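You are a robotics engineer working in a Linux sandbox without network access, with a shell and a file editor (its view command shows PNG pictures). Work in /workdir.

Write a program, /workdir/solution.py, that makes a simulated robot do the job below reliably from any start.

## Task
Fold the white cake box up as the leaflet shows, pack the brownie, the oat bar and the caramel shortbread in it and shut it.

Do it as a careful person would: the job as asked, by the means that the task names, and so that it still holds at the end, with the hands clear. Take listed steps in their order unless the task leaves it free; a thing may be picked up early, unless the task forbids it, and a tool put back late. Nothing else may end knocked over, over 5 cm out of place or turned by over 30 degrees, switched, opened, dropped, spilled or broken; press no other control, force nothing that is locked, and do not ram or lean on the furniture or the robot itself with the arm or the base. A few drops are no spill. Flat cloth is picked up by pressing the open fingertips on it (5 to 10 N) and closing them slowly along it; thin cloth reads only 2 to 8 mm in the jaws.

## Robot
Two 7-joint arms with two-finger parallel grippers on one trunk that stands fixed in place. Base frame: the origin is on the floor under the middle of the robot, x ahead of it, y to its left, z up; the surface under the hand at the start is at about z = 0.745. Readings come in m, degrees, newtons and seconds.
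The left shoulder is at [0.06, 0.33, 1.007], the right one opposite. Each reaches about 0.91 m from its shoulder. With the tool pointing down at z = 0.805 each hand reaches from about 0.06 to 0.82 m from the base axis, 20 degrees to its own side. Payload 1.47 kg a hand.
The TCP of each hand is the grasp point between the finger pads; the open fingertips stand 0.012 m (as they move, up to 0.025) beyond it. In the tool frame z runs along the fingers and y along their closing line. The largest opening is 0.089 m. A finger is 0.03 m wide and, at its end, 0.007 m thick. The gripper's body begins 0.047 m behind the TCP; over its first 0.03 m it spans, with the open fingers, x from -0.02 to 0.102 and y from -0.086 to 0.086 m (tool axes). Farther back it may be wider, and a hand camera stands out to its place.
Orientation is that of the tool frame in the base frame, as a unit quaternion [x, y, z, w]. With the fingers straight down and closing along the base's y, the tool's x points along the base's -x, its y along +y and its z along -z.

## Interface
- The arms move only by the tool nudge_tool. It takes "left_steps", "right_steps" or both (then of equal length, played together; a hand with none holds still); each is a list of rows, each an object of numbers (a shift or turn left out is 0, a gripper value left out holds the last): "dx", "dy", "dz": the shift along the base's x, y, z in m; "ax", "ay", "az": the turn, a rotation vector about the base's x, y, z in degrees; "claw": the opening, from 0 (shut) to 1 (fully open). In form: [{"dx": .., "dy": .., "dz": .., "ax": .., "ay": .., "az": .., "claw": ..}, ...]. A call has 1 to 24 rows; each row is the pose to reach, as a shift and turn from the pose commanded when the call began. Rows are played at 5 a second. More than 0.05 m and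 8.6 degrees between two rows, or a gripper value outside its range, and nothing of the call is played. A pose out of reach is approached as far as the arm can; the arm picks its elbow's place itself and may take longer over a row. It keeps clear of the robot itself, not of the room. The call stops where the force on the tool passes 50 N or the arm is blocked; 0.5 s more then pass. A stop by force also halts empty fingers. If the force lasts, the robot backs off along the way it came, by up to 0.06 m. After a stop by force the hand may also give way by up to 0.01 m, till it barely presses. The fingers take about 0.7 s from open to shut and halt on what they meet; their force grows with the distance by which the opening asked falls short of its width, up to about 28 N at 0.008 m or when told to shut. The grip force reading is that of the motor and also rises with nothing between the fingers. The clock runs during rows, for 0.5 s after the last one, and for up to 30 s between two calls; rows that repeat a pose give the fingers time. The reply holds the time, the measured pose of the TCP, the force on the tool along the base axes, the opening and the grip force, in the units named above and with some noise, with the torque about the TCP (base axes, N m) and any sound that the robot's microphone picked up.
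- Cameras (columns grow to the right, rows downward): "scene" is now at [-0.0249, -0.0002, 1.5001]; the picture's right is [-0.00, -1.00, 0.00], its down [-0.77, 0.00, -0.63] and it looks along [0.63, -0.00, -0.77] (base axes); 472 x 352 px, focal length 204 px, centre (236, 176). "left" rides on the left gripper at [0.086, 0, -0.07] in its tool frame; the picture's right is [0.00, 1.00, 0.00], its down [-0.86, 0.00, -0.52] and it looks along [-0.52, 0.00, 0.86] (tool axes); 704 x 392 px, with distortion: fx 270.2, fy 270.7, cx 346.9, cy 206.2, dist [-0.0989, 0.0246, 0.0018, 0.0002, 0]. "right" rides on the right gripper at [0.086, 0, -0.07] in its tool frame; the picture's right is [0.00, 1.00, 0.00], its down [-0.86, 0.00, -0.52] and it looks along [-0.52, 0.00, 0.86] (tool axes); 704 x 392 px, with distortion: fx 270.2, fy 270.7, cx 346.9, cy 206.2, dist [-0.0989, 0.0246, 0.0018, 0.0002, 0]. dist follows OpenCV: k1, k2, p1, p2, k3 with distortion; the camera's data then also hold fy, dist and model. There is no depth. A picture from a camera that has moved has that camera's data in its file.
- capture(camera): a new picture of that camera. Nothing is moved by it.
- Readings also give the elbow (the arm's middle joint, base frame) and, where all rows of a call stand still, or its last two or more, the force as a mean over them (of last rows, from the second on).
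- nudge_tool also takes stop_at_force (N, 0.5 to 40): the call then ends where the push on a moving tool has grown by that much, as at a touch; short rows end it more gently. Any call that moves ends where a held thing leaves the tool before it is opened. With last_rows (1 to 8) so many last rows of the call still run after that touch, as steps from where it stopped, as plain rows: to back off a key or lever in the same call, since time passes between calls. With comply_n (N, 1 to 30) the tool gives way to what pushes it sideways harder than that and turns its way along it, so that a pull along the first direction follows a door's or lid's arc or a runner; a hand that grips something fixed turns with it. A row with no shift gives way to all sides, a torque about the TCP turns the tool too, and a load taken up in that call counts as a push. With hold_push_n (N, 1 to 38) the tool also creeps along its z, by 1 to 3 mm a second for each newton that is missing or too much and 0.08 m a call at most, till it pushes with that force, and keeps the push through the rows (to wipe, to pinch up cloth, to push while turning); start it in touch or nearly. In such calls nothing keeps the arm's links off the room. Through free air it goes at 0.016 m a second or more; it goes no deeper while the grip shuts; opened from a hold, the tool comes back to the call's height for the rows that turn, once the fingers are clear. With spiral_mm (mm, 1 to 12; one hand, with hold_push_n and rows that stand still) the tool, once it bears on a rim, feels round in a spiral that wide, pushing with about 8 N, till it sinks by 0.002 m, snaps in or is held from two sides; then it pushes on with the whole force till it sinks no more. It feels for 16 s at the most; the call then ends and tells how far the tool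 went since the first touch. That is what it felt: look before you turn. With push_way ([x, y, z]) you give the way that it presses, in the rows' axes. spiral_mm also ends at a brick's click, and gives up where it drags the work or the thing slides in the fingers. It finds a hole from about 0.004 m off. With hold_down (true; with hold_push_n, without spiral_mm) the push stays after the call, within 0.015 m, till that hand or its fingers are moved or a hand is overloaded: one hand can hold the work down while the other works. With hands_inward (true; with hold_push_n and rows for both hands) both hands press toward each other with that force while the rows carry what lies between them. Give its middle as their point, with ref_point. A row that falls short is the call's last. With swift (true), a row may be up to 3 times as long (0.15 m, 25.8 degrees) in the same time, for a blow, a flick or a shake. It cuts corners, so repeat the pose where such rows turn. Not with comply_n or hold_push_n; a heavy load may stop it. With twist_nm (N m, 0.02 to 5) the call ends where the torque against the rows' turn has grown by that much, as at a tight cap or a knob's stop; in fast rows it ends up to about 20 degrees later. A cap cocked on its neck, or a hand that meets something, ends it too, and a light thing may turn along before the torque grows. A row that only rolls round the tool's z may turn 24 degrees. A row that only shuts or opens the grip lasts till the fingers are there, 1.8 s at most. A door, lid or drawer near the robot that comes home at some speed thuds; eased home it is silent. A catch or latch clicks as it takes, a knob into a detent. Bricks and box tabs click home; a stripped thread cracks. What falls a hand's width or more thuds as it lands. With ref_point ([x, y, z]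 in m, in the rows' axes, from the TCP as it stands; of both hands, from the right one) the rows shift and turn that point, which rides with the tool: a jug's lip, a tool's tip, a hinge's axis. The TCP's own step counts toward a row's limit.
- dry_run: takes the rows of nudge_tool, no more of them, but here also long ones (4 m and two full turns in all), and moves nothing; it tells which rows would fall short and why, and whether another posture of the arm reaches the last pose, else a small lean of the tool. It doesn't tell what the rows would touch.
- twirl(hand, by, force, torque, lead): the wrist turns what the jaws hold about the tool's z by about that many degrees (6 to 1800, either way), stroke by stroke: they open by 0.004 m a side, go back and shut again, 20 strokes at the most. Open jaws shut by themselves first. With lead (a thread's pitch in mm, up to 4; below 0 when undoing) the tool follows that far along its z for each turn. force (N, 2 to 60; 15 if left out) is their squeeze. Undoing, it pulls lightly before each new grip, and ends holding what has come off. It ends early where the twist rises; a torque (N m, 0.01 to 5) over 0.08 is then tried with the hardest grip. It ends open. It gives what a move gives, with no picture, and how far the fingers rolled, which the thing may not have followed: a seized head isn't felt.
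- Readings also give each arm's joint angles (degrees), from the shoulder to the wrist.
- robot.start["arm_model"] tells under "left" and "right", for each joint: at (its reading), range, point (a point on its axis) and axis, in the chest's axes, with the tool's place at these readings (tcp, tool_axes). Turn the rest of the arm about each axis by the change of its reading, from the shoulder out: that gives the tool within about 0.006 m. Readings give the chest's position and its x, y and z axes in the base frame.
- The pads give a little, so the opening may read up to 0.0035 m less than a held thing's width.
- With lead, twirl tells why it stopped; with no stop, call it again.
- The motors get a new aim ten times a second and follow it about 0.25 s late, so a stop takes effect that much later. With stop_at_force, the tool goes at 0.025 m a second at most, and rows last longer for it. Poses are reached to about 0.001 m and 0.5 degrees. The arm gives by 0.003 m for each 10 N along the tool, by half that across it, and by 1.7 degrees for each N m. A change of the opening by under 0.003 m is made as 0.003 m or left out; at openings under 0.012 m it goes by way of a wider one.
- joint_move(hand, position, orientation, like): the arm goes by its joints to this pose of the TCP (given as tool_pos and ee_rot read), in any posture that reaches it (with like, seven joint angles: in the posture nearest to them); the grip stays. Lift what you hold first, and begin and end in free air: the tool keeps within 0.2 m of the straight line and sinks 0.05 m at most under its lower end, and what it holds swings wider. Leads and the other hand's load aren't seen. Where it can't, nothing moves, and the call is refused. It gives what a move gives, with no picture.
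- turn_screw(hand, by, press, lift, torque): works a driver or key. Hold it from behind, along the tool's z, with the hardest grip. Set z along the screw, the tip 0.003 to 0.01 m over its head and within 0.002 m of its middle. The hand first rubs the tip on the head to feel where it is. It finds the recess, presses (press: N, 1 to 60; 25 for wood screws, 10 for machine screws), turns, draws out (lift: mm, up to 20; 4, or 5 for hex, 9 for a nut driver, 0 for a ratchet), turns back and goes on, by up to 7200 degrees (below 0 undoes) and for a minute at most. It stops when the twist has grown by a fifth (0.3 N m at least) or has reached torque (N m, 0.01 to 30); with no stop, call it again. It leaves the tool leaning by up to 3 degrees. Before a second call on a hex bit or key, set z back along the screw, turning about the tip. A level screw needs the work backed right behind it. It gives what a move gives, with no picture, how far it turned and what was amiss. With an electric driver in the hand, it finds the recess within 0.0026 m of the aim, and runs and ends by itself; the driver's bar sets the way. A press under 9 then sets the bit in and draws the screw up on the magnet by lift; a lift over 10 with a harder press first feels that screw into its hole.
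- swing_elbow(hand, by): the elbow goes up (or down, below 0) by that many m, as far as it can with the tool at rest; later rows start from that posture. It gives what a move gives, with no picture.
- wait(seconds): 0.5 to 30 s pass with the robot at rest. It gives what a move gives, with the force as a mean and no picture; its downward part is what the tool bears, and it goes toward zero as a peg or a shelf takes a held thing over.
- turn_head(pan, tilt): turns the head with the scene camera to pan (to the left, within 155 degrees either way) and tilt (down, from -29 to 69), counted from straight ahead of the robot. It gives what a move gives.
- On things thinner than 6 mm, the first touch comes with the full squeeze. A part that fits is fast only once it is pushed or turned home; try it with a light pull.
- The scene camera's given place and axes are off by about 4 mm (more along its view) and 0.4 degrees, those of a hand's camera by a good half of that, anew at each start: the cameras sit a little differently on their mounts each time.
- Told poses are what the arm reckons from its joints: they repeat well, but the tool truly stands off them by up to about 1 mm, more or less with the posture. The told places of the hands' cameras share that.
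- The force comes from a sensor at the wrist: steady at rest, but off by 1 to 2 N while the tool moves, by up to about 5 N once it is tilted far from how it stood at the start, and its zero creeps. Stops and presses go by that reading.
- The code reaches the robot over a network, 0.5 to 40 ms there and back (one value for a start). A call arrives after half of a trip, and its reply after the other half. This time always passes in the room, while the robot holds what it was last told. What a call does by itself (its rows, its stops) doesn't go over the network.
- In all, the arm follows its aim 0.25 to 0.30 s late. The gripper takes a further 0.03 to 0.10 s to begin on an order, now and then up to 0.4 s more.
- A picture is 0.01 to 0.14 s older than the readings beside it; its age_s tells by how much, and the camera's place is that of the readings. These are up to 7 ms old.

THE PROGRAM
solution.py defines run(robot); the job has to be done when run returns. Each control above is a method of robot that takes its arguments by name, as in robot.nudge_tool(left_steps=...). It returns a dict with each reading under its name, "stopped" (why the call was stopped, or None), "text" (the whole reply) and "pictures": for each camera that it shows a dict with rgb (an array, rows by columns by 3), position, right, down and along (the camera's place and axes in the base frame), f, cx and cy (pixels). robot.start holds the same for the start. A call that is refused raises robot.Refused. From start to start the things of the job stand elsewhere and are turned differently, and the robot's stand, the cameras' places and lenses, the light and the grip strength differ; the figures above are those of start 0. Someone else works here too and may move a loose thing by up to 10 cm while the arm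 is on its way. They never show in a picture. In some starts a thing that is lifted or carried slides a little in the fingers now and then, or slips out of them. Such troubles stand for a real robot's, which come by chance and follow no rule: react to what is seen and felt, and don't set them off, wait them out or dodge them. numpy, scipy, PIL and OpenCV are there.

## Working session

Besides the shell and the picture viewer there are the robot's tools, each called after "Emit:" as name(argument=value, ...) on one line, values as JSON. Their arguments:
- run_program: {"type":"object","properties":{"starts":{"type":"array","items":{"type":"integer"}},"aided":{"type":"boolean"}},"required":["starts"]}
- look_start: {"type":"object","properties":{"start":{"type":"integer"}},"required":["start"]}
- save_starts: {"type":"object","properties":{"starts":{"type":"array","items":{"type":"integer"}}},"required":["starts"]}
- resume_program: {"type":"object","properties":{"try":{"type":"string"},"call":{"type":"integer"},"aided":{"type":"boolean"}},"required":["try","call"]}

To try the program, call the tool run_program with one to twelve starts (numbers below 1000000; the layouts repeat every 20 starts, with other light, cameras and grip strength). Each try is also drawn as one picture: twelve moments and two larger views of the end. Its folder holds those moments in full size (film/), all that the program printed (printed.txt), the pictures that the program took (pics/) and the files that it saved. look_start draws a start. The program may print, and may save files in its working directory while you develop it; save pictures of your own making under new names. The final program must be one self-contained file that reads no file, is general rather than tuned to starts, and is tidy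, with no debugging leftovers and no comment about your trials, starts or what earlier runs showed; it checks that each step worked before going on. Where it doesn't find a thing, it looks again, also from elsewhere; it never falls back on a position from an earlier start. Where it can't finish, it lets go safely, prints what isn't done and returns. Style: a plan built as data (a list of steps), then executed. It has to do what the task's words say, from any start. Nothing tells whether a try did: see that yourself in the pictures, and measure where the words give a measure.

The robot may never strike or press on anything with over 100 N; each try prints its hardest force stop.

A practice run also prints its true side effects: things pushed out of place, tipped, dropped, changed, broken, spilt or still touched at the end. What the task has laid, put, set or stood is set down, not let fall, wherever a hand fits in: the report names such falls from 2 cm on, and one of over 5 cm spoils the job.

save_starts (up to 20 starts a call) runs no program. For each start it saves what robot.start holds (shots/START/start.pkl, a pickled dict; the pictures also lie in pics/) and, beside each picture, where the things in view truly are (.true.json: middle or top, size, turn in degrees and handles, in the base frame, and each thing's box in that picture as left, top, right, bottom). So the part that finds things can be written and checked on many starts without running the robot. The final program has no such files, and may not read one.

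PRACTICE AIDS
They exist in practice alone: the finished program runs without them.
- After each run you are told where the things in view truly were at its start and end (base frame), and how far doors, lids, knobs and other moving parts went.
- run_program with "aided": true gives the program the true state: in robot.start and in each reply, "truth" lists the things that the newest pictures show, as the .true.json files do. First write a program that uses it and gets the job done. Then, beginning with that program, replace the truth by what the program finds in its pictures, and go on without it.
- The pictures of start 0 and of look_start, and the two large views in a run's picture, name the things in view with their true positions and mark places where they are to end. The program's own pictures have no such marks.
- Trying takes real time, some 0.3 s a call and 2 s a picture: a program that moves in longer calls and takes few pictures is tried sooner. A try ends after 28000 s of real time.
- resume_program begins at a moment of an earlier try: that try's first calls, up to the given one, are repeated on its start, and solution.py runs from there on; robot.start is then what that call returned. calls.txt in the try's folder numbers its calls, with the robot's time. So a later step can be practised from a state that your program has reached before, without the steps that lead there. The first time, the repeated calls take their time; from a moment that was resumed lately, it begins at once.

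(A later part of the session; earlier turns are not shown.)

```bash
cd /workdir; cat src/c_vision.py src/d_table.py src/e_cakes.py
```

```text
# ---------------------------------------------------------------- pictures

class View:
    """One picture with its camera's geometry and the balls that cover the hands in it."""

    def __init__(self, name, picture, balls, mount):
        self.name, self.balls = name, balls
        self.rgb = picture["rgb"].astype(np.float32)
        self.blue = cv2.GaussianBlur(self.rgb[..., 2], (0, 0), 0.7)
        self.told_eye = np.array(picture["position"]) * 1000
        self.told_axes = np.array([picture[k] for k in ("right", "down", "along")])
        self.focal = np.array([picture["f"], picture.get("fy", picture["f"])])
        self.centre = np.array([picture["cx"], picture["cy"]]) - 0.5
        self.dist = picture.get("dist", np.zeros(5))
        self.mount(mount)

    def mount(self, error):
        """Allow for the camera's shift and turn on its mount, given in its own axes."""
        self.eye = self.told_eye + error[:3] @ self.told_axes
        self.axes = Rotation.from_rotvec(np.radians(error[3:])).as_matrix() @ self.told_axes

    def pixels(self, points):
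        local = (points - self.eye) @ self.axes.T
        depth = np.maximum(local[..., 2], 1e-3)
        x, y = np.clip(local[..., 0] / depth, -2, 2), np.clip(local[..., 1] / depth, -2, 2)
        k1, k2, p1, p2, k3 = self.dist
        r2 = x * x + y * y
        gain = 1 + r2 * (k1 + r2 * (k2 + r2 * k3))
        bent = [x * gain + 2 * p1 * x * y + p2 * (r2 + 2 * x * x), y * gain + p1 * (r2 + 2 * y * y) + 2 * p2 * x * y]
        return np.stack(bent, -1) * self.focal + self.centre

    def shows(self, points, margin=4):
        """Which points lie in the picture and are not behind a hand."""
        pixels = self.pixels(points)
        seen = ((pixels > margin) & (pixels < np.array(self.blue.shape[::-1]) - 1 - margin)).all(-1)
        ways = points - self.eye
        lengths = (ways * ways).sum(-1)
        for centre, radius in self.balls:
            to = centre - self.eye
            t = np.clip(ways @ to / lengths, 0, 1)
            seen &= to @ to - 2 * t * (ways @ to) + t * t * lengths > radius ** 2
        return seen

    def sample(self, image, pixels):
        """Image values at a grid of pixel positions."""
        return cv2.remap(image, pixels.astype(np.float32), None, cv2.INTER_LINEAR, borderMode=cv2.BORDER_REPLICATE)

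    def whiteness(self):
        """About 1 on white card, about 0 on wood and on dark things."""
        rgb = cv2.GaussianBlur(self.rgb, (0, 0), 1.5)
        pale = (rgb[..., 2] / (rgb[..., 0] + 5) - 0.55) / 0.15
        bright = (rgb[..., 2] / np.percentile(rgb[..., 2], 98) - 0.35) / 0.2
        return np.clip(np.minimum(pale, bright), 0, 1)


def rim_points(frames, index, face):
    own = frames[RIM_PANEL[index]]
    flat = np.column_stack([RIM_POINT[index], face * CARD / 2, np.ones(len(index))])
    return np.einsum("nij,nj->ni", own, flat)[:, :3]


class Edges:
    """The box's edges that a view should show: steps from white to darker, and brown cut edges on white."""

    def __init__(self, view, box):
        frames, every = panel_frames(box), np.arange(len(RIM_PANEL))
        own = frames[RIM_PANEL]
        toward = unit(view.eye - rim_points(frames, every, np.zeros(len(every))))
        facing = (toward * own[:, :3, 2]).sum(1)
        face = np.sign(facing)
        points, backs = rim_points(frames, every, face), rim_points(frames, every, -face)
        out = np.einsum("nij,nj->ni", own[:, :3, :2], RIM_NORMAL)
        pixels = view.pixels(points)
        normal = unit((view.pixels(points + np.cross(own[:, :3, 2], out)) - pixels)[:, ::-1] * [1, -1] + 1e-9)
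        scale = ((view.pixels(points + out) - pixels) * normal).sum(1)
        normal *= np.sign(scale)[:, None]
        stripe = ((view.pixels(backs) - pixels) * normal).sum(1)
        pixel = 1 / np.maximum(np.abs(scale), 0.05)[:, None]
        clear = first_hit(frames, view.eye, points - out * 0.3) > 0.995
        clear &= first_hit(frames, view.eye, points - out * 2 * pixel) > 0.995
        beyond = np.where(stripe[:, None] > 0, backs, points) + out * pixel * 2.5
        behind = first_hit(frames, view.eye, beyond)
        on_white = np.isfinite(behind)
        keep = clear & view.shows(points) & view.shows(beyond) & (np.abs(facing) > 0.12)
        keep &= np.where(on_white, RIM_CUT & (stripe > 1) & (behind > 0.995), RIM_CUT | (stripe < 0.5))
        self.view, self.index, self.face = view, every[keep], face[keep]
        self.pixels, self.normal = pixels[keep], normal[keep]
        self.stripe = np.where(on_white, stripe, 0)[keep]

    def strength(self, shifts):
        """How strongly the picture shows each edge at these shifts along its normal."""
        if not len(self.index):
            return np.zeros((0, len(shifts)))

        def blue(at):
            return self.view.sample(self.view.blue, self.pixels[:, None] + self.normal[:, None] * at[..., None])

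        widen = np.where(self.stripe > 0, np.maximum(2 - self.stripe, 0) / 2, 0)[:, None]
        near, far = shifts - widen, shifts + self.stripe[:, None] + widen
        fall, rise = blue(near - 1) - blue(near + 1), blue(far + 1) - blue(far - 1)
        return np.where(self.stripe[:, None] > 0, np.minimum(fall + rise, 3 * np.minimum(fall, rise)), fall) / (
            blue(near - 2) + 25)

    def offsets(self, reach):
        """The shift at which each edge is found within reach, and how sure that is (0 to 1)."""
        shifts = np.arange(-reach, reach + 0.1, 0.25)
        strength = self.strength(shifts)
        best = (np.minimum(strength, 0.3) + 0.3 * strength) * (1 - 0.4 * (shifts / reach) ** 2)
        best[:, 1:-1] *= (strength[:, 1:-1] >= strength[:, :-2]) & (strength[:, 1:-1] >= strength[:, 2:])
        peak = best[:, 1:-1].argmax(1) + 1
        rows = np.arange(len(peak))
        return shifts[peak], np.clip((strength[rows, peak] - 0.06) / 0.12, 0, 1) * (best[rows, peak] > 0)

    def support(self, reach=1.5):
        return np.clip((self.strength(np.arange(-reach, reach + 0.1, 0.5)).max(1, initial=0) - 0.06) / 0.12, 0, 1)


def adjust(views, box, free, mounts=None, reaches=(10, 7, 5, 3, 2.5, 2.5)):
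    """Fit the free entries of box to the views' edges; with mounts, fit the cameras' mounts too."""
    cameras = sorted({v.name for v in views}) if mounts is not None else []
    start = np.r_[[box[k] for k in free], np.zeros(6 * len(cameras))]
    spread = np.r_[[20.0] * len(free), [0.6, 0.6, 0.6, 0.06, 0.06, 0.06] * len(cameras)]

    def apply(values):
        for i, name in enumerate(cameras):
            mounts[name] = values[len(free) + 6 * i:][:6]
            for view in views:
                if view.name == name:
                    view.mount(mounts[name])
        return {**box, **dict(zip(free, values))}

    values = np.concatenate([start[:len(free)]] + [mounts[name] for name in cameras])
    for reach in reaches:
        state = apply(values)
        edges = [Edges(view, state) for view in views]
        offset, sure = np.concatenate([e.offsets(reach) for e in edges], axis=1)

        def along_normals(at):
            frames = panel_frames(apply(at))
            return np.concatenate([((e.view.pixels(rim_points(frames, e.index, e.face)) - e.pixels) * e.normal).sum(1)
                                   for e in edges])

        slopes = np.column_stack([along_normals(values + 0.01 * d) / 0.01 for d in np.eye(len(values))])
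        step = np.zeros(len(values))
        for width in (reach, reach / 2, reach / 4, reach / 4):
            weighted = slopes.T * sure / (1 + ((offset - slopes @ step) / width) ** 2) ** 2
            step = np.linalg.solve(weighted @ slopes + np.diag(spread ** -2),
                                   weighted @ offset + (start - values) / spread ** 2)
        values = values + step
    return apply(values)


def agreement(views, box, panels=PANELS, reach=1.5):
    """Of these panels' edge points in view: how many the pictures bear out, and how many there are."""
    numbers = [list(PANELS).index(name) for name in panels]
    edges = [Edges(view, box) for view in views]
    support = np.concatenate([e.support(reach)[np.isin(RIM_PANEL[e.index], numbers)] for e in edges])
    return support.sum(), len(support)


def search(views, box, shift, swing, step=12.0):
    """The rough poses, best first, within shift and swing of box that put it on white and a margin off it."""
    moves = np.arange(-shift, shift + 1, step)
    grid = np.stack(np.meshgrid(moves, moves, [0]), -1).reshape(-1, 1, 3)
    yaws = np.arange(-swing, swing + 1, step / 2.5)
    scores = np.zeros((len(yaws), len(grid)))
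    frames, middle = panel_frames(box), np.array([box["x"], box["y"], 0])
    for view in views:
        index = np.arange(0, len(RIM_PANEL), 8)
        points = rim_points(frames, index, np.zeros(len(index)))
        out = np.einsum("nij,nj->ni", frames[RIM_PANEL[index], :3, :2], RIM_NORMAL[index]) * step
        outline = ~np.isfinite(first_hit(frames, view.eye, points + out))
        white = view.whiteness()
        for row, yaw in zip(scores, yaws):
            inner, outer = (turn("z", yaw).apply(p[outline] - middle) + middle + grid for p in (points - out, points + out))
            contrast = view.sample(white, view.pixels(inner)) - view.sample(white, view.pixels(outer))
            pixels = view.pixels(outer)
            row += (contrast * ((pixels > 0) & (pixels < white.shape[::-1])).all(-1)).sum(1)
    best = np.argsort(-scores.max(1))[:3]
    return [{**box, "x": box["x"] + dx, "y": box["y"] + dy, "yaw": box["yaw"] + yaws[i]}
            for i in best for dx, dy, _ in [grid[scores[i].argmax(), 0]]]


# ---------------------------------------------------------------- room on the table

class Table:
    """A map of the table: where its near edge is and how far each place is from other things."""

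    CELL, CORNER = 4.0, np.array([160.0, -520.0])

    def __init__(self, views, box):
        x, y = np.meshgrid(np.arange(200), np.arange(320), indexing="ij")
        cells = np.stack([x, y], -1) * self.CELL + self.CORNER
        points = np.dstack([cells, np.full(x.shape, TABLE)])
        card = np.zeros(x.shape, np.uint8)
        for panel in PANELS.values():
            outline = place(np.column_stack([panel.outline, np.zeros(len(panel.outline))]), *(box[k] for k in POSE))
            cv2.fillPoly(card, [self.cell(outline)[:, ::-1].astype(np.int32)], 1)
        seen, other = np.zeros((2, *x.shape))
        edges = []
        for view in views:
            shown, rgb = view.shows(points), view.sample(view.rgb, view.pixels(points))
            if (shown & (card > 0)).sum() < 200:
                continue
            rgb /= np.median(rgb[shown & (card > 0)], axis=0)
            wood = (rgb[..., 2] < 0.78 * rgb[..., 0]) & (rgb[..., 0] > 0.2)
            seen, other = seen + shown, other + (shown & ~wood)
            if view.eye[0] > 420:
                top = cv2.morphologyEx((shown & wood).astype(np.uint8), cv2.MORPH_OPEN, np.ones((3, 3)))
                first, column = top.argmax(0), np.arange(top.shape[1])
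                edges += list(first[(first > 3) & shown[first - 3, column] & (card[first - 3, column] == 0)])
        if len(edges) < 20:
            raise Trouble("the table's edge is not in sight")
        self.edge = self.CORNER[0] + self.CELL * (np.median(edges) - 0.5)
        taken = (other > 0.45 * seen) & (cv2.dilate(card, np.ones((5, 5))) == 0) & (cells[..., 0] > self.edge + 25)
        taken = cv2.morphologyEx(taken.astype(np.uint8), cv2.MORPH_OPEN, np.ones((5, 5)))
        self.room = cv2.distanceTransform(1 - taken, cv2.DIST_L2, 5) * self.CELL

    def cell(self, points):
        return np.clip(np.rint((points[..., :2] - self.CORNER) / self.CELL).astype(int), 0, (199, 319))

    def crowding(self, footprint, pose):
        """How far a footprint in the box frame intrudes on a margin round the other things."""
        i, j = self.cell(place(footprint, *pose)).T
        return np.maximum(16 - self.room[i, j], 0).max()

    def best_place(self, footprint):
        """The place nearest to the arms' liking at which the footprint is free and the base well on the table."""
        def cost(pose):
            near_side_at_edge = abs(pose[0] - 140 - self.edge) < 14
            return 50 * self.crowding(footprint, pose) + 60 * near_side_at_edge + np.hypot(pose[0] - 475, pose[1] - 150)

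        return min(((x, y, 0.0) for x in np.arange(self.edge + 102, 600, 4) for y in np.arange(110, 300, 4)), key=cost)

    def way(self, start, goal):
        """Poses that slide the flat blank from start to goal clear of the other things."""
        def poses(via):
            corners = np.array([start, np.add(start, (*via, 0)), goal])
            return np.concatenate([np.linspace(a, b, 12)[1:] for a, b in zip(corners, corners[1:])])

        def cost(via):
            off_table = sum(max(self.edge + 30 - place(SLIDE_POINTS, *pose)[:, 0].min(), 0) for pose in poses(via))
            return 5 * (off_table + sum(self.crowding(FLAT_PRINT, pose) for pose in poses(via))) + np.hypot(*via)

        return poses(min(((dx, dy) for dx in range(-60, 61, 20) for dy in range(0, 101, 20)), key=cost))


def patch(x0, x1, y0, y1):
    return np.array([(x, y, 0) for x in np.linspace(x0, x1, 12) for y in np.linspace(y0, y1, 12)])


SLIDE_POINTS = np.array([(0, 117, 0), (0, -117, 0)])
FLAT_PRINT = np.column_stack([RIM_POINT, np.zeros(len(RIM_POINT))])[RIM_CUT]
FOLDING_PRINT = np.vstack([FLAT_PRINT, patch(140, 222, -5, 45), patch(-10, 10, -232, -200)])
CLOSING_PRINT = np.vstack([patch(-100, 100, -125, 0), patch(-140, 165, 0, 380)])


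# ---------------------------------------------------------------- the cakes

Cake = namedtuple("Cake", "length width height contact slot camera")
CAKES = {"brownie": Cake(55, 55, 24, 53.2, (-44, 26), 0),
         "oat bar": Cake(85, 45, 22, 44.2, (26, -30), 0),
         "caramel shortbread": Cake(72, 42, 22, 41.7, (30, 36), 90)}
```

```bash
cd /workdir; cat src/f_arms.py src/g_job.py
```

```text
# ---------------------------------------------------------------- the arms

OPEN = 88.9
SHOULDER = {"left": np.array([60.0, 330.0, 1007.0]), "right": np.array([60.0, -330.0, 1007.0])}
Aim = namedtuple("Aim", "position rotation width")


def tip_reach(width):
    """How far the fingertips stand beyond the TCP at this opening."""
    return np.sqrt(55.0 ** 2 - (width / 2 - 9) ** 2) - 29.9


def between(a, b, share):
    turned = Rotation.from_rotvec((b.rotation * a.rotation.inv()).as_rotvec() * share)
    return Aim(a.position + (b.position - a.position) * share, turned * a.rotation, a.width + (b.width - a.width) * share)


def shifted(pose, shift):
    return pose._replace(position=pose.position + shift)


def azimuth(vector):
    return np.degrees(np.arctan2(vector[1], vector[0]))


def lean_and_roll(hand, pose):
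    """A pose's lean from fingers down (a rotation vector), and its camera's way counted from the shoulder's."""
    along = pose.rotation.apply(UP)
    lean = unit(np.cross(-UP, along) + 1e-9) * np.arccos(np.clip(-along[2], -1, 1))
    camera = (Rotation.from_rotvec(-lean) * pose.rotation).apply([1, 0, 0])
    shoulder = azimuth(SHOULDER[hand] - pose.position)
    return lean, shoulder % 360 + (azimuth(camera) - shoulder) % 360


def stretch(hand, pose):
    """How far the arm has to reach for a pose; 640 is its length."""
    along = pose.rotation.apply(UP)
    wrist = pose.position - 246.8 * along - SHOULDER[hand]
    height = wrist @ along
    return np.hypot(height, np.linalg.norm(wrist - height * along) - 76)


class Arms:
    """The robot's controls in terms of absolute aims."""

    def __init__(self, robot):
        self.robot, self.reply, self.clicks = robot, robot.start, 0
        self.aims = {hand: self.measured(hand) for hand in HANDS}

    def call(self, control, **arguments):
        try:
            self.reply = getattr(self.robot, control)(**arguments)
        except self.robot.Refused as refusal:
            raise Trouble(f"the robot refused a move: {refusal}") from None
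        self.clicks += self.reply["text"].partition("heard:")[2].partition("\n")[0].count("click")
        return self.reply["stopped"]

    def measured(self, hand):
        return Aim(np.array(self.reply[hand + "_tool_pos"]) * 1000, Rotation.from_quat(self.reply[hand + "_ee_rot"]),
                   self.reply[hand + "_gripper_width"] * 1000)

    def settle(self, hand):
        """Take the measured pose for the commanded one."""
        self.aims[hand] = self.measured(hand)._replace(width=self.aims[hand].width)

    def rows(self, hand, path):
        start = self.aims[hand]
        return [dict(zip(("dx", "dy", "dz", "ax", "ay", "az", "claw"), map(float, (
            *(pose.position - start.position) / 1000, *(pose.rotation * start.rotation.inv()).as_rotvec(degrees=True),
            np.clip(pose.width / OPEN, 0, 1))))) for pose in path]

    def move(self, ways, step=35.0, carrying=False, **options):
        """Take hands together through equally many aims, step mm a row. True if a touch or a slip ended it."""
        paths = {hand: [self.aims[hand]] for hand in ways}
        for goals in zip(*ways.values()):
            legs = [(path, path[-1], goal) for path, goal in zip(paths.values(), goals)]
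            count = int(max(max(np.linalg.norm(b.position - a.position) / step,
                                np.degrees((b.rotation * a.rotation.inv()).magnitude()) / 7.4) for _, a, b in legs) - 1e-6) + 1
            for path, a, b in legs:
                path += [between(a, b, (i + 1) / count) for i in range(count)]
        while len(next(iter(paths.values()))) > 1:
            played = {hand: path[1:25] for hand, path in paths.items()}
            stopped = self.call("nudge_tool", **{hand + "_steps": self.rows(hand, played[hand]) for hand in ways}, **options)
            row = int(re.search(r"row (\d+)|$", stopped or "")[1] or len(next(iter(played.values()))))
            for hand, path in paths.items():
                self.aims[hand] = path[row]
                if stopped and "as much as was asked" in stopped:
                    a, b = path[row - 1].position, path[row].position
                    share = (self.measured(hand).position - a) @ (b - a) / max((b - a) @ (b - a), 1e-9)
                    self.aims[hand] = between(path[row - 1], path[row], np.clip(share, -4, 1))
                elif stopped or "out of reach" in self.reply["text"]:
                    self.settle(hand)
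            if "out of reach" in self.reply["text"]:
                self.fell_short()
            if stopped and ("as much as was asked" in stopped or carrying and "left the tool" in stopped):
                return True
            if stopped and "left the tool" not in stopped:
                raise Trouble(stopped)
            paths = {hand: path[row - bool(stopped):] for hand, path in paths.items()}
        return False

    def fell_short(self):
        gaps = np.array(re.findall(r"short by ([\d.]+) m and ([\d.]+) deg", self.reply["text"]), float)
        if not len(gaps) or (gaps > [0.004, 4]).any():
            raise Trouble("a pose is out of reach")

    def go(self, hand, way, step=35.0, **options):
        return self.move({hand: way}, step, **options)

    def grip(self, hand, *widths):
        self.go(hand, [self.aims[hand]._replace(width=width) for width in widths])

    def travel(self, hand, *goals, **options):
        """Go through free air, rolling the way round that does not turn the camera past the shoulder."""
        way = [self.aims[hand]]
        for goal in goals:
            start = way[-1]
            (lean0, roll0), (lean1, roll1) = lean_and_roll(hand, start), lean_and_roll(hand, goal)
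            for share in np.linspace(0, 1, int(abs(roll1 - roll0) / 60) + 2)[1:]:
                rotation = Rotation.from_rotvec(lean0 + (lean1 - lean0) * share) * down(roll0 + (roll1 - roll0) * share)
                way.append(between(start, goal, share)._replace(rotation=rotation))
        return self.go(hand, way[1:], **options)

    def jump(self, hand, goal, like):
        """Go by the joints to the posture nearest to like."""
        stopped = self.call("joint_move", hand=hand, position=(goal.position / 1000).tolist(),
                            orientation=goal.rotation.as_quat().tolist(), like=like)
        self.settle(hand)
        if stopped:
            raise Trouble(stopped)
        self.aims[hand] = goal._replace(width=self.aims[hand].width)

    def press(self, hand, force, lean):
        """Press down and keep pressing, leaning sideways with a force that meets a push to come."""
        shift = np.zeros(2)
        for _ in range(5):
            rows = [{"dx": float(shift[0] * share), "dy": float(shift[1] * share)} for share in (0.33, 0.66, 1, 1, 1)]
            stopped = self.call("nudge_tool", **{hand + "_steps": rows}, hold_push_n=force, hold_down=True, push_way=[0, 0, -1])
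            self.settle(hand)
            if stopped and "left the tool" not in stopped:
                raise Trouble(stopped)
            missing = np.add(self.reply[hand + "_force"], lean)
            if np.linalg.norm(missing[:2]) < 1.5 and missing[2] > force - 4:
                return
            shift = np.clip(missing[:2] / 1.7, -6, 6) / 1000

    def ease_off(self, hand, height):
        """End a press and rise."""
        self.go(hand, [shifted(self.aims[hand], UP * z) for z in (4, 8, 12, 16, height)])
        self.settle(hand)

    def balls(self, camera):
        """Balls that cover what a camera sees of the hands."""
        balls = []
        for hand in HANDS:
            position, rotation, width = self.measured(hand)
            own = [((x, side * (width / 2 + y), tip_reach(width) - z), radius) for side in (-1, 1) for x, y, z, radius in
                   ((-8, 3, 6, 11), (8, 3, 6, 11), (0, 6, 22, 19), (0, 12, 42, 22), (0, 20, 62, 24))]
            if camera != hand:
                own += [((0, 0, -90), 55), ((0, 0, -150), 50), ((0, 0, -210), 50), ((86, 0, -65), 28), ((60, 0, -110), 25)]
            balls += [(position + rotation.apply(centre), radius) for centre, radius in own]
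        return balls


# ---------------------------------------------------------------- what the robot knows of the job

CAMERAS = ("left", "right", "scene")
Pin = namedtuple("Pin", "hand point rotation force")


class Job(Arms):
    """The arms together with the box's pose and folds, as last seen."""

    def __init__(self, robot):
        super().__init__(robot)
        self.box = {"x": 500.0, "y": 120.0, "yaw": 0.0, **dict.fromkeys(PANELS, 0.0)}
        self.mounts = {camera: np.zeros(6) for camera in CAMERAS}
        self.table = self.pinned = None
        self.cakes = {}

    @property
    def pose(self):
        return np.array([self.box[k] for k in POSE])

    def at(self, point, rotation, width=0.0, offset=(0, 0, 0), pose=None):
        """The aim that puts the fingertips, or a tool point so far from them, at a point of the box frame."""
        pose = self.pose if pose is None else pose
        rotation = turn("z", pose[2]) * rotation
        return Aim(place(point, *pose) - rotation.apply(np.add(offset, UP * tip_reach(width))), rotation, width)

    def local(self, point):
        return turn("z", -self.box["yaw"]).apply(point - place([0, 0, 0], *self.pose))

    def tip(self, hand, offset=(0, 0, 0)):
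        position, rotation, width = self.measured(hand)
        return self.local(position + rotation.apply(np.add(offset, UP * tip_reach(width))))

    def force(self, hand):
        return turn("z", -self.box["yaw"]).apply(self.reply[hand + "_force"])

    def views(self, *cameras):
        return [View(camera, self.robot.capture(camera=camera)["pictures"][camera], self.balls(camera), self.mounts[camera])
                for camera in cameras]

    def pin(self, pin, lean=(0, 0)):
        """Hold the base down with a shut hand."""
        lean = turn("z", self.box["yaw"]).apply([*lean, 0])
        if self.pinned is pin:
            self.press(pin.hand, pin.force, lean)
            return self.look()
        self.unpin()
        for _ in range(3):
            self.travel(pin.hand, self.at([*pin.point, 100], pin.rotation))
            self.look()
            self.go(pin.hand, [self.at([*pin.point, z], pin.rotation) for z in (100, 70)])
            if not self.go(pin.hand, [self.at([*pin.point, 7], pin.rotation)], 5, stop_at_force=8):
                self.pinned = pin
                self.press(pin.hand, pin.force, lean)
                self.look()
                if np.linalg.norm(self.tip(pin.hand)[:2] - pin.point) < 12:
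                    return
            self.pinned = None
            self.ease_off(pin.hand, 100)
        raise Trouble("the base cannot be held down")

    def unpin(self):
        if self.pinned:
            hand, self.pinned = self.pinned.hand, None
            self.ease_off(hand, 100)

    def let_go(self):
        """Open what is gripped and draw both hands back along their fingers."""
        for hand in sorted(HANDS, key=lambda hand: bool(self.pinned) and self.pinned.hand == hand):
            try:
                self.settle(hand)
                width = self.measured(hand).width
                if width > 2:
                    self.grip(hand, *np.minimum(width + np.array([6, 12, 20]), OPEN))
                back = shifted(self.aims[hand], -90 * self.aims[hand].rotation.apply(UP))
                if self.tip(hand)[2] < 220:
                    self.go(hand, [back, shifted(back, UP * 30)], 10)
            except Trouble as trouble:
                print(f"The {hand} hand is not clear: {trouble}")
            self.settle(hand)
        self.pinned = None
```

```bash
cd /workdir; cat src/h_fold.py
```

```text
# ---------------------------------------------------------------- bringing the box to the work place

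SIDE = {-1: "near", 1: "far"}
WIDE_LOOK = {"left": (Aim(np.array([470.0, 400.0, 1020.0]), down(90), 0.0), [-10, 0, 0, 110, 0, 70, 80]),
             "right": (Aim(np.array([470.0, -300.0, 1020.0]), down(-90), 0.0), [10, 0, 0, 110, 0, 70, 100])}
SLIDE_LEAN = {"left": turn("x", -10) * down(0), "right": turn("x", 10) * down(0)}


def over_blank(job, z, pose=None):
    return {hand: job.at(point + UP * z, SLIDE_LEAN[hand], pose=pose) for hand, point in zip(HANDS, SLIDE_POINTS)}


def together(stages):
    return {hand: [stage[hand] for stage in stages] for hand in HANDS}


def survey(job):
    """Find the blank from afar and from above, and map the table round it."""
    job.move({hand: [job.aims[hand]._replace(width=0.0)] for hand in HANDS})
    views = job.views("left", "right")
    for hand in HANDS:
        job.jump(hand, *WIDE_LOOK[hand])
    views += job.views(*CAMERAS)
    job.find_blank(views)
    job.move(together([over_blank(job, 170)]))
    views += job.views("left", "right")
    job.find_blank(views)
    job.table = Table(views, job.box)


def slide_blank(job):
    """Slide the flat blank under both hands' fingertips to where both arms reach all round it."""
    goal = job.table.best_place(FOLDING_PRINT)
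    for _ in range(6):
        job.move(together([over_blank(job, 70)]))
        job.look()
        if (np.abs(job.pose - goal) < (7, 10, 3)).all():
            return
        way = job.table.way(job.pose, goal + np.clip(0.6 * (goal - job.pose), (-14, -20, -7), (14, 20, 7)))
        job.move(together([over_blank(job, 70), over_blank(job, 12)]))
        job.move(together([over_blank(job, -2)]), 3)
        job.move(together([over_blank(job, -2, pose) for pose in way]), 10)
        job.move(together([over_blank(job, z, way[-1]) for z in (1, 4, 70)]))
        job.box.update(zip(POSE, job.pose + 0.75 * (way[-1] - job.pose)))
    raise Trouble("the blank does not slide to the work place")


def slide_tray(job):
    """Drag the half-made box by its floor to where its lid can be worked."""
    goal = job.table.best_place(CLOSING_PRINT)
    if np.linalg.norm((job.pose - goal)[:2]) > 15:
        job.pin(DRAG_PIN)
        shift = np.r_[(goal - job.pose)[:2], 0]
        job.go("right", [shifted(job.aims["right"], shift)], 8)
        job.box.update(x=goal[0], y=goal[1])
        job.unpin()


# ---------------------------------------------------------------- folding

SIDE_PINS = {1: Pin("right", (0, -15), turn("x", 20) * down(-90), 26), -1: Pin("left", (0, 15), turn("x", -20) * down(90), 26)}
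FRONT_PIN = Pin("left", (0, 60), turn("x", -20) * down(90), 24)
DRAG_PIN = Pin("right", (0, 0), turn("x", 10) * down(-90), 8)
BACK_PIN = Pin("right", (38, -52), turn("y", 6) * turn("x", 11) * down(-90), 15)
LID_PIN = Pin("right", (0, 25), turn("x", 28) * down(0), 29)


def polar(angle, along, across=0.0):
    return along * cs(angle) + across * cs(angle - 90)


class Stroke:
    """Moves of a shut hand's narrow face in the upright plane across a crease: outward from it, and up."""

    FACE = (-15, 0, 0)

    def __init__(self, job, hand, crease, way):
        self.job, self.hand, self.crease = job, hand, np.r_[crease, 0]
        self.axes = np.array([np.r_[cs(way), 0], UP])
        self.rotation = turn("z", way) * turn("y", 1.5) * down(0)

    def at(self, point):
        return self.job.at(self.crease + point @ self.axes, self.rotation, 0, self.FACE)

    def go(self, points, step=35.0, **options):
        self.job.go(self.hand, [self.at(point) for point in points], step, **options)

    def where(self):
        return self.axes @ (self.job.tip(self.hand, self.FACE) - self.crease)

    def lift(self, length, force, angle):
        """Press on the edge of a flap that lies flat and take it up by friction. Gives the edge's distance."""
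        self.go([(length + 5, 70), (length + 5, 20)])
        self.go([(length + 5, 5)], 5)
        self.go([(length + 5, -3)], 1.5, stop_at_force=1.5)
        floor = self.where()[1]
        loaded = np.array([length - force / 3, floor - 0.3])
        self.go([(length + 5, floor), loaded], 1.5)
        for _ in range(4):
            height, (push, bearing) = self.where()[1], self.axes @ self.job.force(self.hand)
            if abs(force - push) < force / 12 and height < floor + 0.5:
                break
            loaded += (push - force) / 1.6, min(0, floor - height) + max(0, bearing - 1.5) / 3.5
            self.go([loaded], 1)
        reach, height = self.where()
        self.go([polar(a, loaded[0], height - loaded[1]) + (0, floor) for a in np.linspace(0, angle, 13)[1:]], 20)
        return reach

    def drop(self, length):
        self.go([(length + 5, self.where()[1] - 6)], 5)


def fold_side(job, side):
    """Lift a side, push it upright and work its crease until it stays there."""
    pin = SIDE_PINS[side]
    hand = "left" if side > 0 else "right"
    stroke = Stroke(job, hand, (side * 86.5, side * 20), 90 - side * 90)
    job.unpin()
    job.travel(hand, job.at((side * 60, side * 170, 120), down(0)), stroke.at((57, 100)))
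    job.pin(pin, (side * 6, 0))
    if job.box[SIDE[side] + " side"] < 30:
        stroke.lift(51.5, 13, 34)
        stroke.drop(51.5)
        stroke.go([(57.5, 2), (47.2, 2)], 4)
        rise = [(polar(a, 51.5, 1.5)[0] - 4, min(39.5, 51.5 * cs(a)[1] - 3.4)) for a in range(14, 91, 10)]
        stroke.go(rise[:3], 4)
        stroke.go(rise[3:], 6.5)
    else:
        stroke.go([(57, 30)], 15)

    def on(angle):
        return polar(angle, 40, 1.5) + (0, 1.5)

    deepest = on(159) - (0, 5)
    for _ in range(3):
        stroke.go([on(a) for a in range(80, 141, 12)] + [(on(140) + deepest) / 2, deepest], 10)
        for _ in range(3):
            missing = on(159) - stroke.where()
            if missing[1] > -1:
                break
            deepest = deepest + missing * (1, 1.1)
            stroke.go([deepest], 2)
        stroke.go([on(a) for a in range(140, 60, -12)], 15)
    stroke.go([(20, 100)])


def span(start, end, step=8):
    return np.linspace(start, end, int(abs(end - start) / step) + 2)[1:]


def fold_ear(job, side, end):
    """Grip an ear from above and turn it far in, a few times, so that it stays square."""
    hand, pin, cycles = ("left", BACK_PIN, 4) if end > 0 else ("right", FRONT_PIN, 3)
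    upright, flap = np.array([side * 0.035, 0, 1]), np.array([0.0, end, 0.0])
    rest = job.box[SIDE[side] + (" back ear" if end > 0 else " front ear")]
    first, wide = (rest, 40) if rest > 30 else (max(rest, -25), 80)

    def at(angle, width=0.0, above=0.0):
        twist = turn(unit(upright) * side * end, angle)
        point = np.array([side * 86.5, end * 88.2, 1.5]) + upright * (33 + above) + twist.apply(flap * 46)
        return job.at(point, twist * aim(-upright, -side * flap), width)

    if job.pinned is not pin:
        job.unpin()
        job.travel(hand, job.at((-60, end * 170, 120), down(0)))
    job.pin(pin, (0, end * 3))
    job.travel(hand, at(first, wide, 70))
    job.go(hand, [at(first, wide)], 15)
    job.grip(hand, *np.multiply(wide, (0.75, 0.5, 0.25, 0.05, 0, 0)))
    for start in [first] + [86] * (cycles - 1):
        job.go(hand, [at(a) for a in (*span(start, 160), *span(160, 86))])
    job.go(hand, [at(86, 10), at(86, 20), at(86, 24), at(86, 24, 75)])


def raise_front_wall(job):
    """Curl the inner wall up, raise the front wall by it and crease both over the box."""
    stroke = Stroke(job, "right", (0, -91.5), -90)
    job.pin(FRONT_PIN, (0, -4))
    job.travel("right", stroke.at((114, 110)))
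    job.look()
    if job.box["front wall"] < 15:
        curl = Stroke(job, "right", (0, -146), -90)
        curl.lift(54, 11, 60)
        curl.drop(54)
    stroke.go([(114, 2), (104, 2)], 4)
    stroke.go([polar(a, np.interp(a, (5, 25), (105, 101))) - (0, 10) for a in range(15, 100, 10)], 10)
    over = [polar(a, 42, 1.5) + (-3.3, 52.7) for a in range(110, 171, 10)]
    stroke.go(over, 8)
    stroke.go(over[::-1] + [(10, 92), (55, 85), (55, 130)], 20)


def roll_front_wall(job):
    """Roll the inner wall over the ears between the open jaws, pinch it to the wall and press its tabs home."""
    def jaws(inner, outer, z):
        return job.at((35, -91.5 - (inner + outer) / 2, z), down(0), outer - inner)

    def on_inner_wall(wall, bend):
        reach, z = polar(wall, 51.2) + polar(wall + 10, 6.6) + polar(wall + bend, 35, 1.5) + (0, 1.5)
        return jaws(reach + 7, reach + 67, z)

    def tucking(angle):
        return jaws(-2 - angle / 15 - 36 * cs(angle)[0], np.interp(angle, (10, 30), (12, 1.5)), 60 - angle / 15 - 36 * cs(angle)[1])

    job.pin(FRONT_PIN, (0, -2))
    job.travel("right", jaws(55, 115, 125))
    job.go("right", [jaws(55, 115, 78)], 15)
    job.go("right", [on_inner_wall(wall, 50) for wall in range(50, 91, 10)]
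           + [on_inner_wall(90, 65), on_inner_wall(90, 75), jaws(-36, 16, 61)], 6)
    if job.go("right", [tucking(a) for a in range(10, 91, 10)], 2, stop_at_force=20):
        raise Trouble("the inner wall jams")
    job.go("right", [jaws(-8.1, 1.5, 18)._replace(width=0)] * 3)
    job.go("right", [job.at((35, -88.5, 19), down(0), 16), job.at((38, -88.5, 13), turn("y", 12) * down(0), 16)], 2)
    job.grip("right", 0, 0, 0)
    job.unpin()
    presser = turn("y", -15) * turn("x", -20) * down(90)
    job.go("left", [job.at((-55, 0, 90), presser), job.at((-55, -82, 80), presser)], 20)
    job.go("left", [job.at((-55, -82, 60), presser)], 3)
    job.clicks = 0
    for force in (15, 25, 35):
        job.press("left", force, np.zeros(3))
    for width in (3, 6, 8, 0, 3, 6, 8, 10):
        if job.clicks < 2:
            job.grip("right", width, width, width)
    job.ease_off("left", 40)
    job.go("left", [job.at((-50, 90, 110), presser)])
    job.grip("right", 12, 16, 20, 30, 40)
    job.go("right", [shifted(job.aims["right"], UP * 100)], 20)
    if job.clicks < 2:
        raise Trouble("the tabs have not clicked home")


def lid_frame(wall, lid):
    """For these angles of back wall and lid: the lid's crease, the way along the lid, and its inner normal."""
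    return np.r_[0, polar(wall, 51) + (91.6, 1.5)], np.r_[0, cs(wall + lid)], np.r_[0, cs(wall + lid + 90)]


def on_tuck(job, wall, lid, tuck, width=0.0, out=22.0, pull=0.0):
    crease, along, normal = lid_frame(wall, lid)
    flap = cs(tuck) @ np.array([along, normal])
    return job.at(crease + along * (174 + pull) + flap * out, aim(-flap, np.array([1, 0, 0])), width)


def lift_lid(job):
    """Lift the lid by its end until it stays high enough to be gripped."""
    stroke = Stroke(job, "left", (0, 142.6), 90)
    job.travel("left", stroke.at((223.5, 120)))
    job.pin(LID_PIN, (0, 5))
    reach = stroke.lift(218.5, 9, 22)
    stroke.go([polar(a, reach - depth) for a, depth in ((26, 5), (30, 4), (34, 3), (38, 2), (42, 1))], 10)
    stroke.go([polar(a, reach + 3) - (0, 6) for a in (36, 28, 20)] + [(reach + 15, 60), (reach + 15, 130)], 25)


def raise_back_wall(job):
    """Take the lid by its tuck and swing the back wall upright with it, twice."""
    job.pin(LID_PIN, (0, -2))
    wall, lid = job.box["back wall"], job.box["lid"]
    tuck = max(0, 30 - wall - lid)
    job.travel("left", on_tuck(job, wall, lid, tuck, 60, 80))
    job.go("left", [on_tuck(job, wall, lid, tuck, width) for width in (60, 45, 30, 15, 3, 0, 0)], 20)
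    for angles in ((*span(wall, 20, 5), *span(20, 99, 10), *span(99, 32, 10)), (*span(32, 99, 10), *span(99, 32, 10))):
        job.go("left", [on_tuck(job, a, 12, max(0, tuck - a), pull=3) for a in angles])
    job.go("left", [on_tuck(job, 32, 12, 0, width) for width in (10, 20, 40, 60)] + [on_tuck(job, 32, 12, 0, 60, 80)])


def fold_wing(job, side):
    """Twist a wing over, then pinch it flat on the lid so that it stays square."""
    job.pin(LID_PIN, (side * 3.5, 0))
    crease, along, normal = lid_frame(job.box["back wall"], job.box["lid"])
    flap, rest = np.array([side, 0.0, 0.0]), job.box[SIDE[side] + " wing"]

    def tool(tilt):
        return aim(-cs(tilt) @ np.array([along, flap]), flap)

    def gripping(angle, width=0.0, tilt=14, out=36, up=134):
        twist = turn(np.cross(flap, normal), angle)
        return job.at(crease + along * up + flap * 81.7 + twist.apply(flap * out), twist * tool(tilt), width)

    def jaws(out, front, back):
        point = crease + along * 141 + flap * out + normal * (front + back) / 2
        return job.at(point, tool(np.interp(out, (65, 112), (22, 8))), front - back, Stroke.FACE)

    def pressing(angle):
        out, front = polar(angle, 36, 1.5)
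        return jaws(81.7 + out, front - np.interp(angle, (90, 170), (2, 0)), -1.5 - np.interp(angle, (105, 128), (12, 0)))

    job.travel("left", job.at(crease + along * 255 + flap * 120, tool(0), 60))
    if rest < 40:
        job.go("left", [gripping(rest, 60, 0, 40, 200), gripping(rest, 60)], 20)
        job.grip("left", 45, 30, 15, 3, 0, 0)
        job.go("left", [gripping(a) for a in (*span(rest, 126), *span(126, 63))] + [gripping(63, w) for w in (10, 20, 30)]
               + [gripping(63, 30, 10, 45, 180), gripping(0, 44, 5, 50, 180)])
    job.go("left", [jaws(112, 29, -14)], 20)
    job.go("left", [pressing(a) for a in range(70, 131, 10)], 6)
    job.go("left", [pressing(a) for a in range(140, 171, 10)] + [jaws(46, 1.5, 1.5)] * 3, 3)
    job.go("left", [pressing(a) for a in range(160, 69, -10)], 8)
    job.go("left", [jaws(112, 29, -14), job.at(crease + along * 190 + flap * 120, tool(0), 43),
                    job.at(crease + along * 255 + flap * 100, tool(0), 43)])


def fold_tuck(job):
    """Twist the tuck over."""
    job.pin(LID_PIN)
    wall, lid, rest = (job.box[name] for name in ("back wall", "lid", "tuck"))
    job.travel("left", on_tuck(job, wall, lid, rest, 60, 96))
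    job.go("left", [on_tuck(job, wall, lid, rest, width, 24) for width in (60, 45, 30, 15, 3, 0, 0)], 20)
    job.go("left", [on_tuck(job, wall, lid, a, 0, 24, 1) for a in (*span(rest, 106, 6), *span(106, 50, 6))])
    job.go("left", [on_tuck(job, wall, lid, 50, width, 24) for width in (10, 20, 40)] + [on_tuck(job, wall, lid, 50, 40, 90)])
    job.travel("left", job.at((0, 330, 250), turn("x", -30) * down(0)))
    job.unpin()
```

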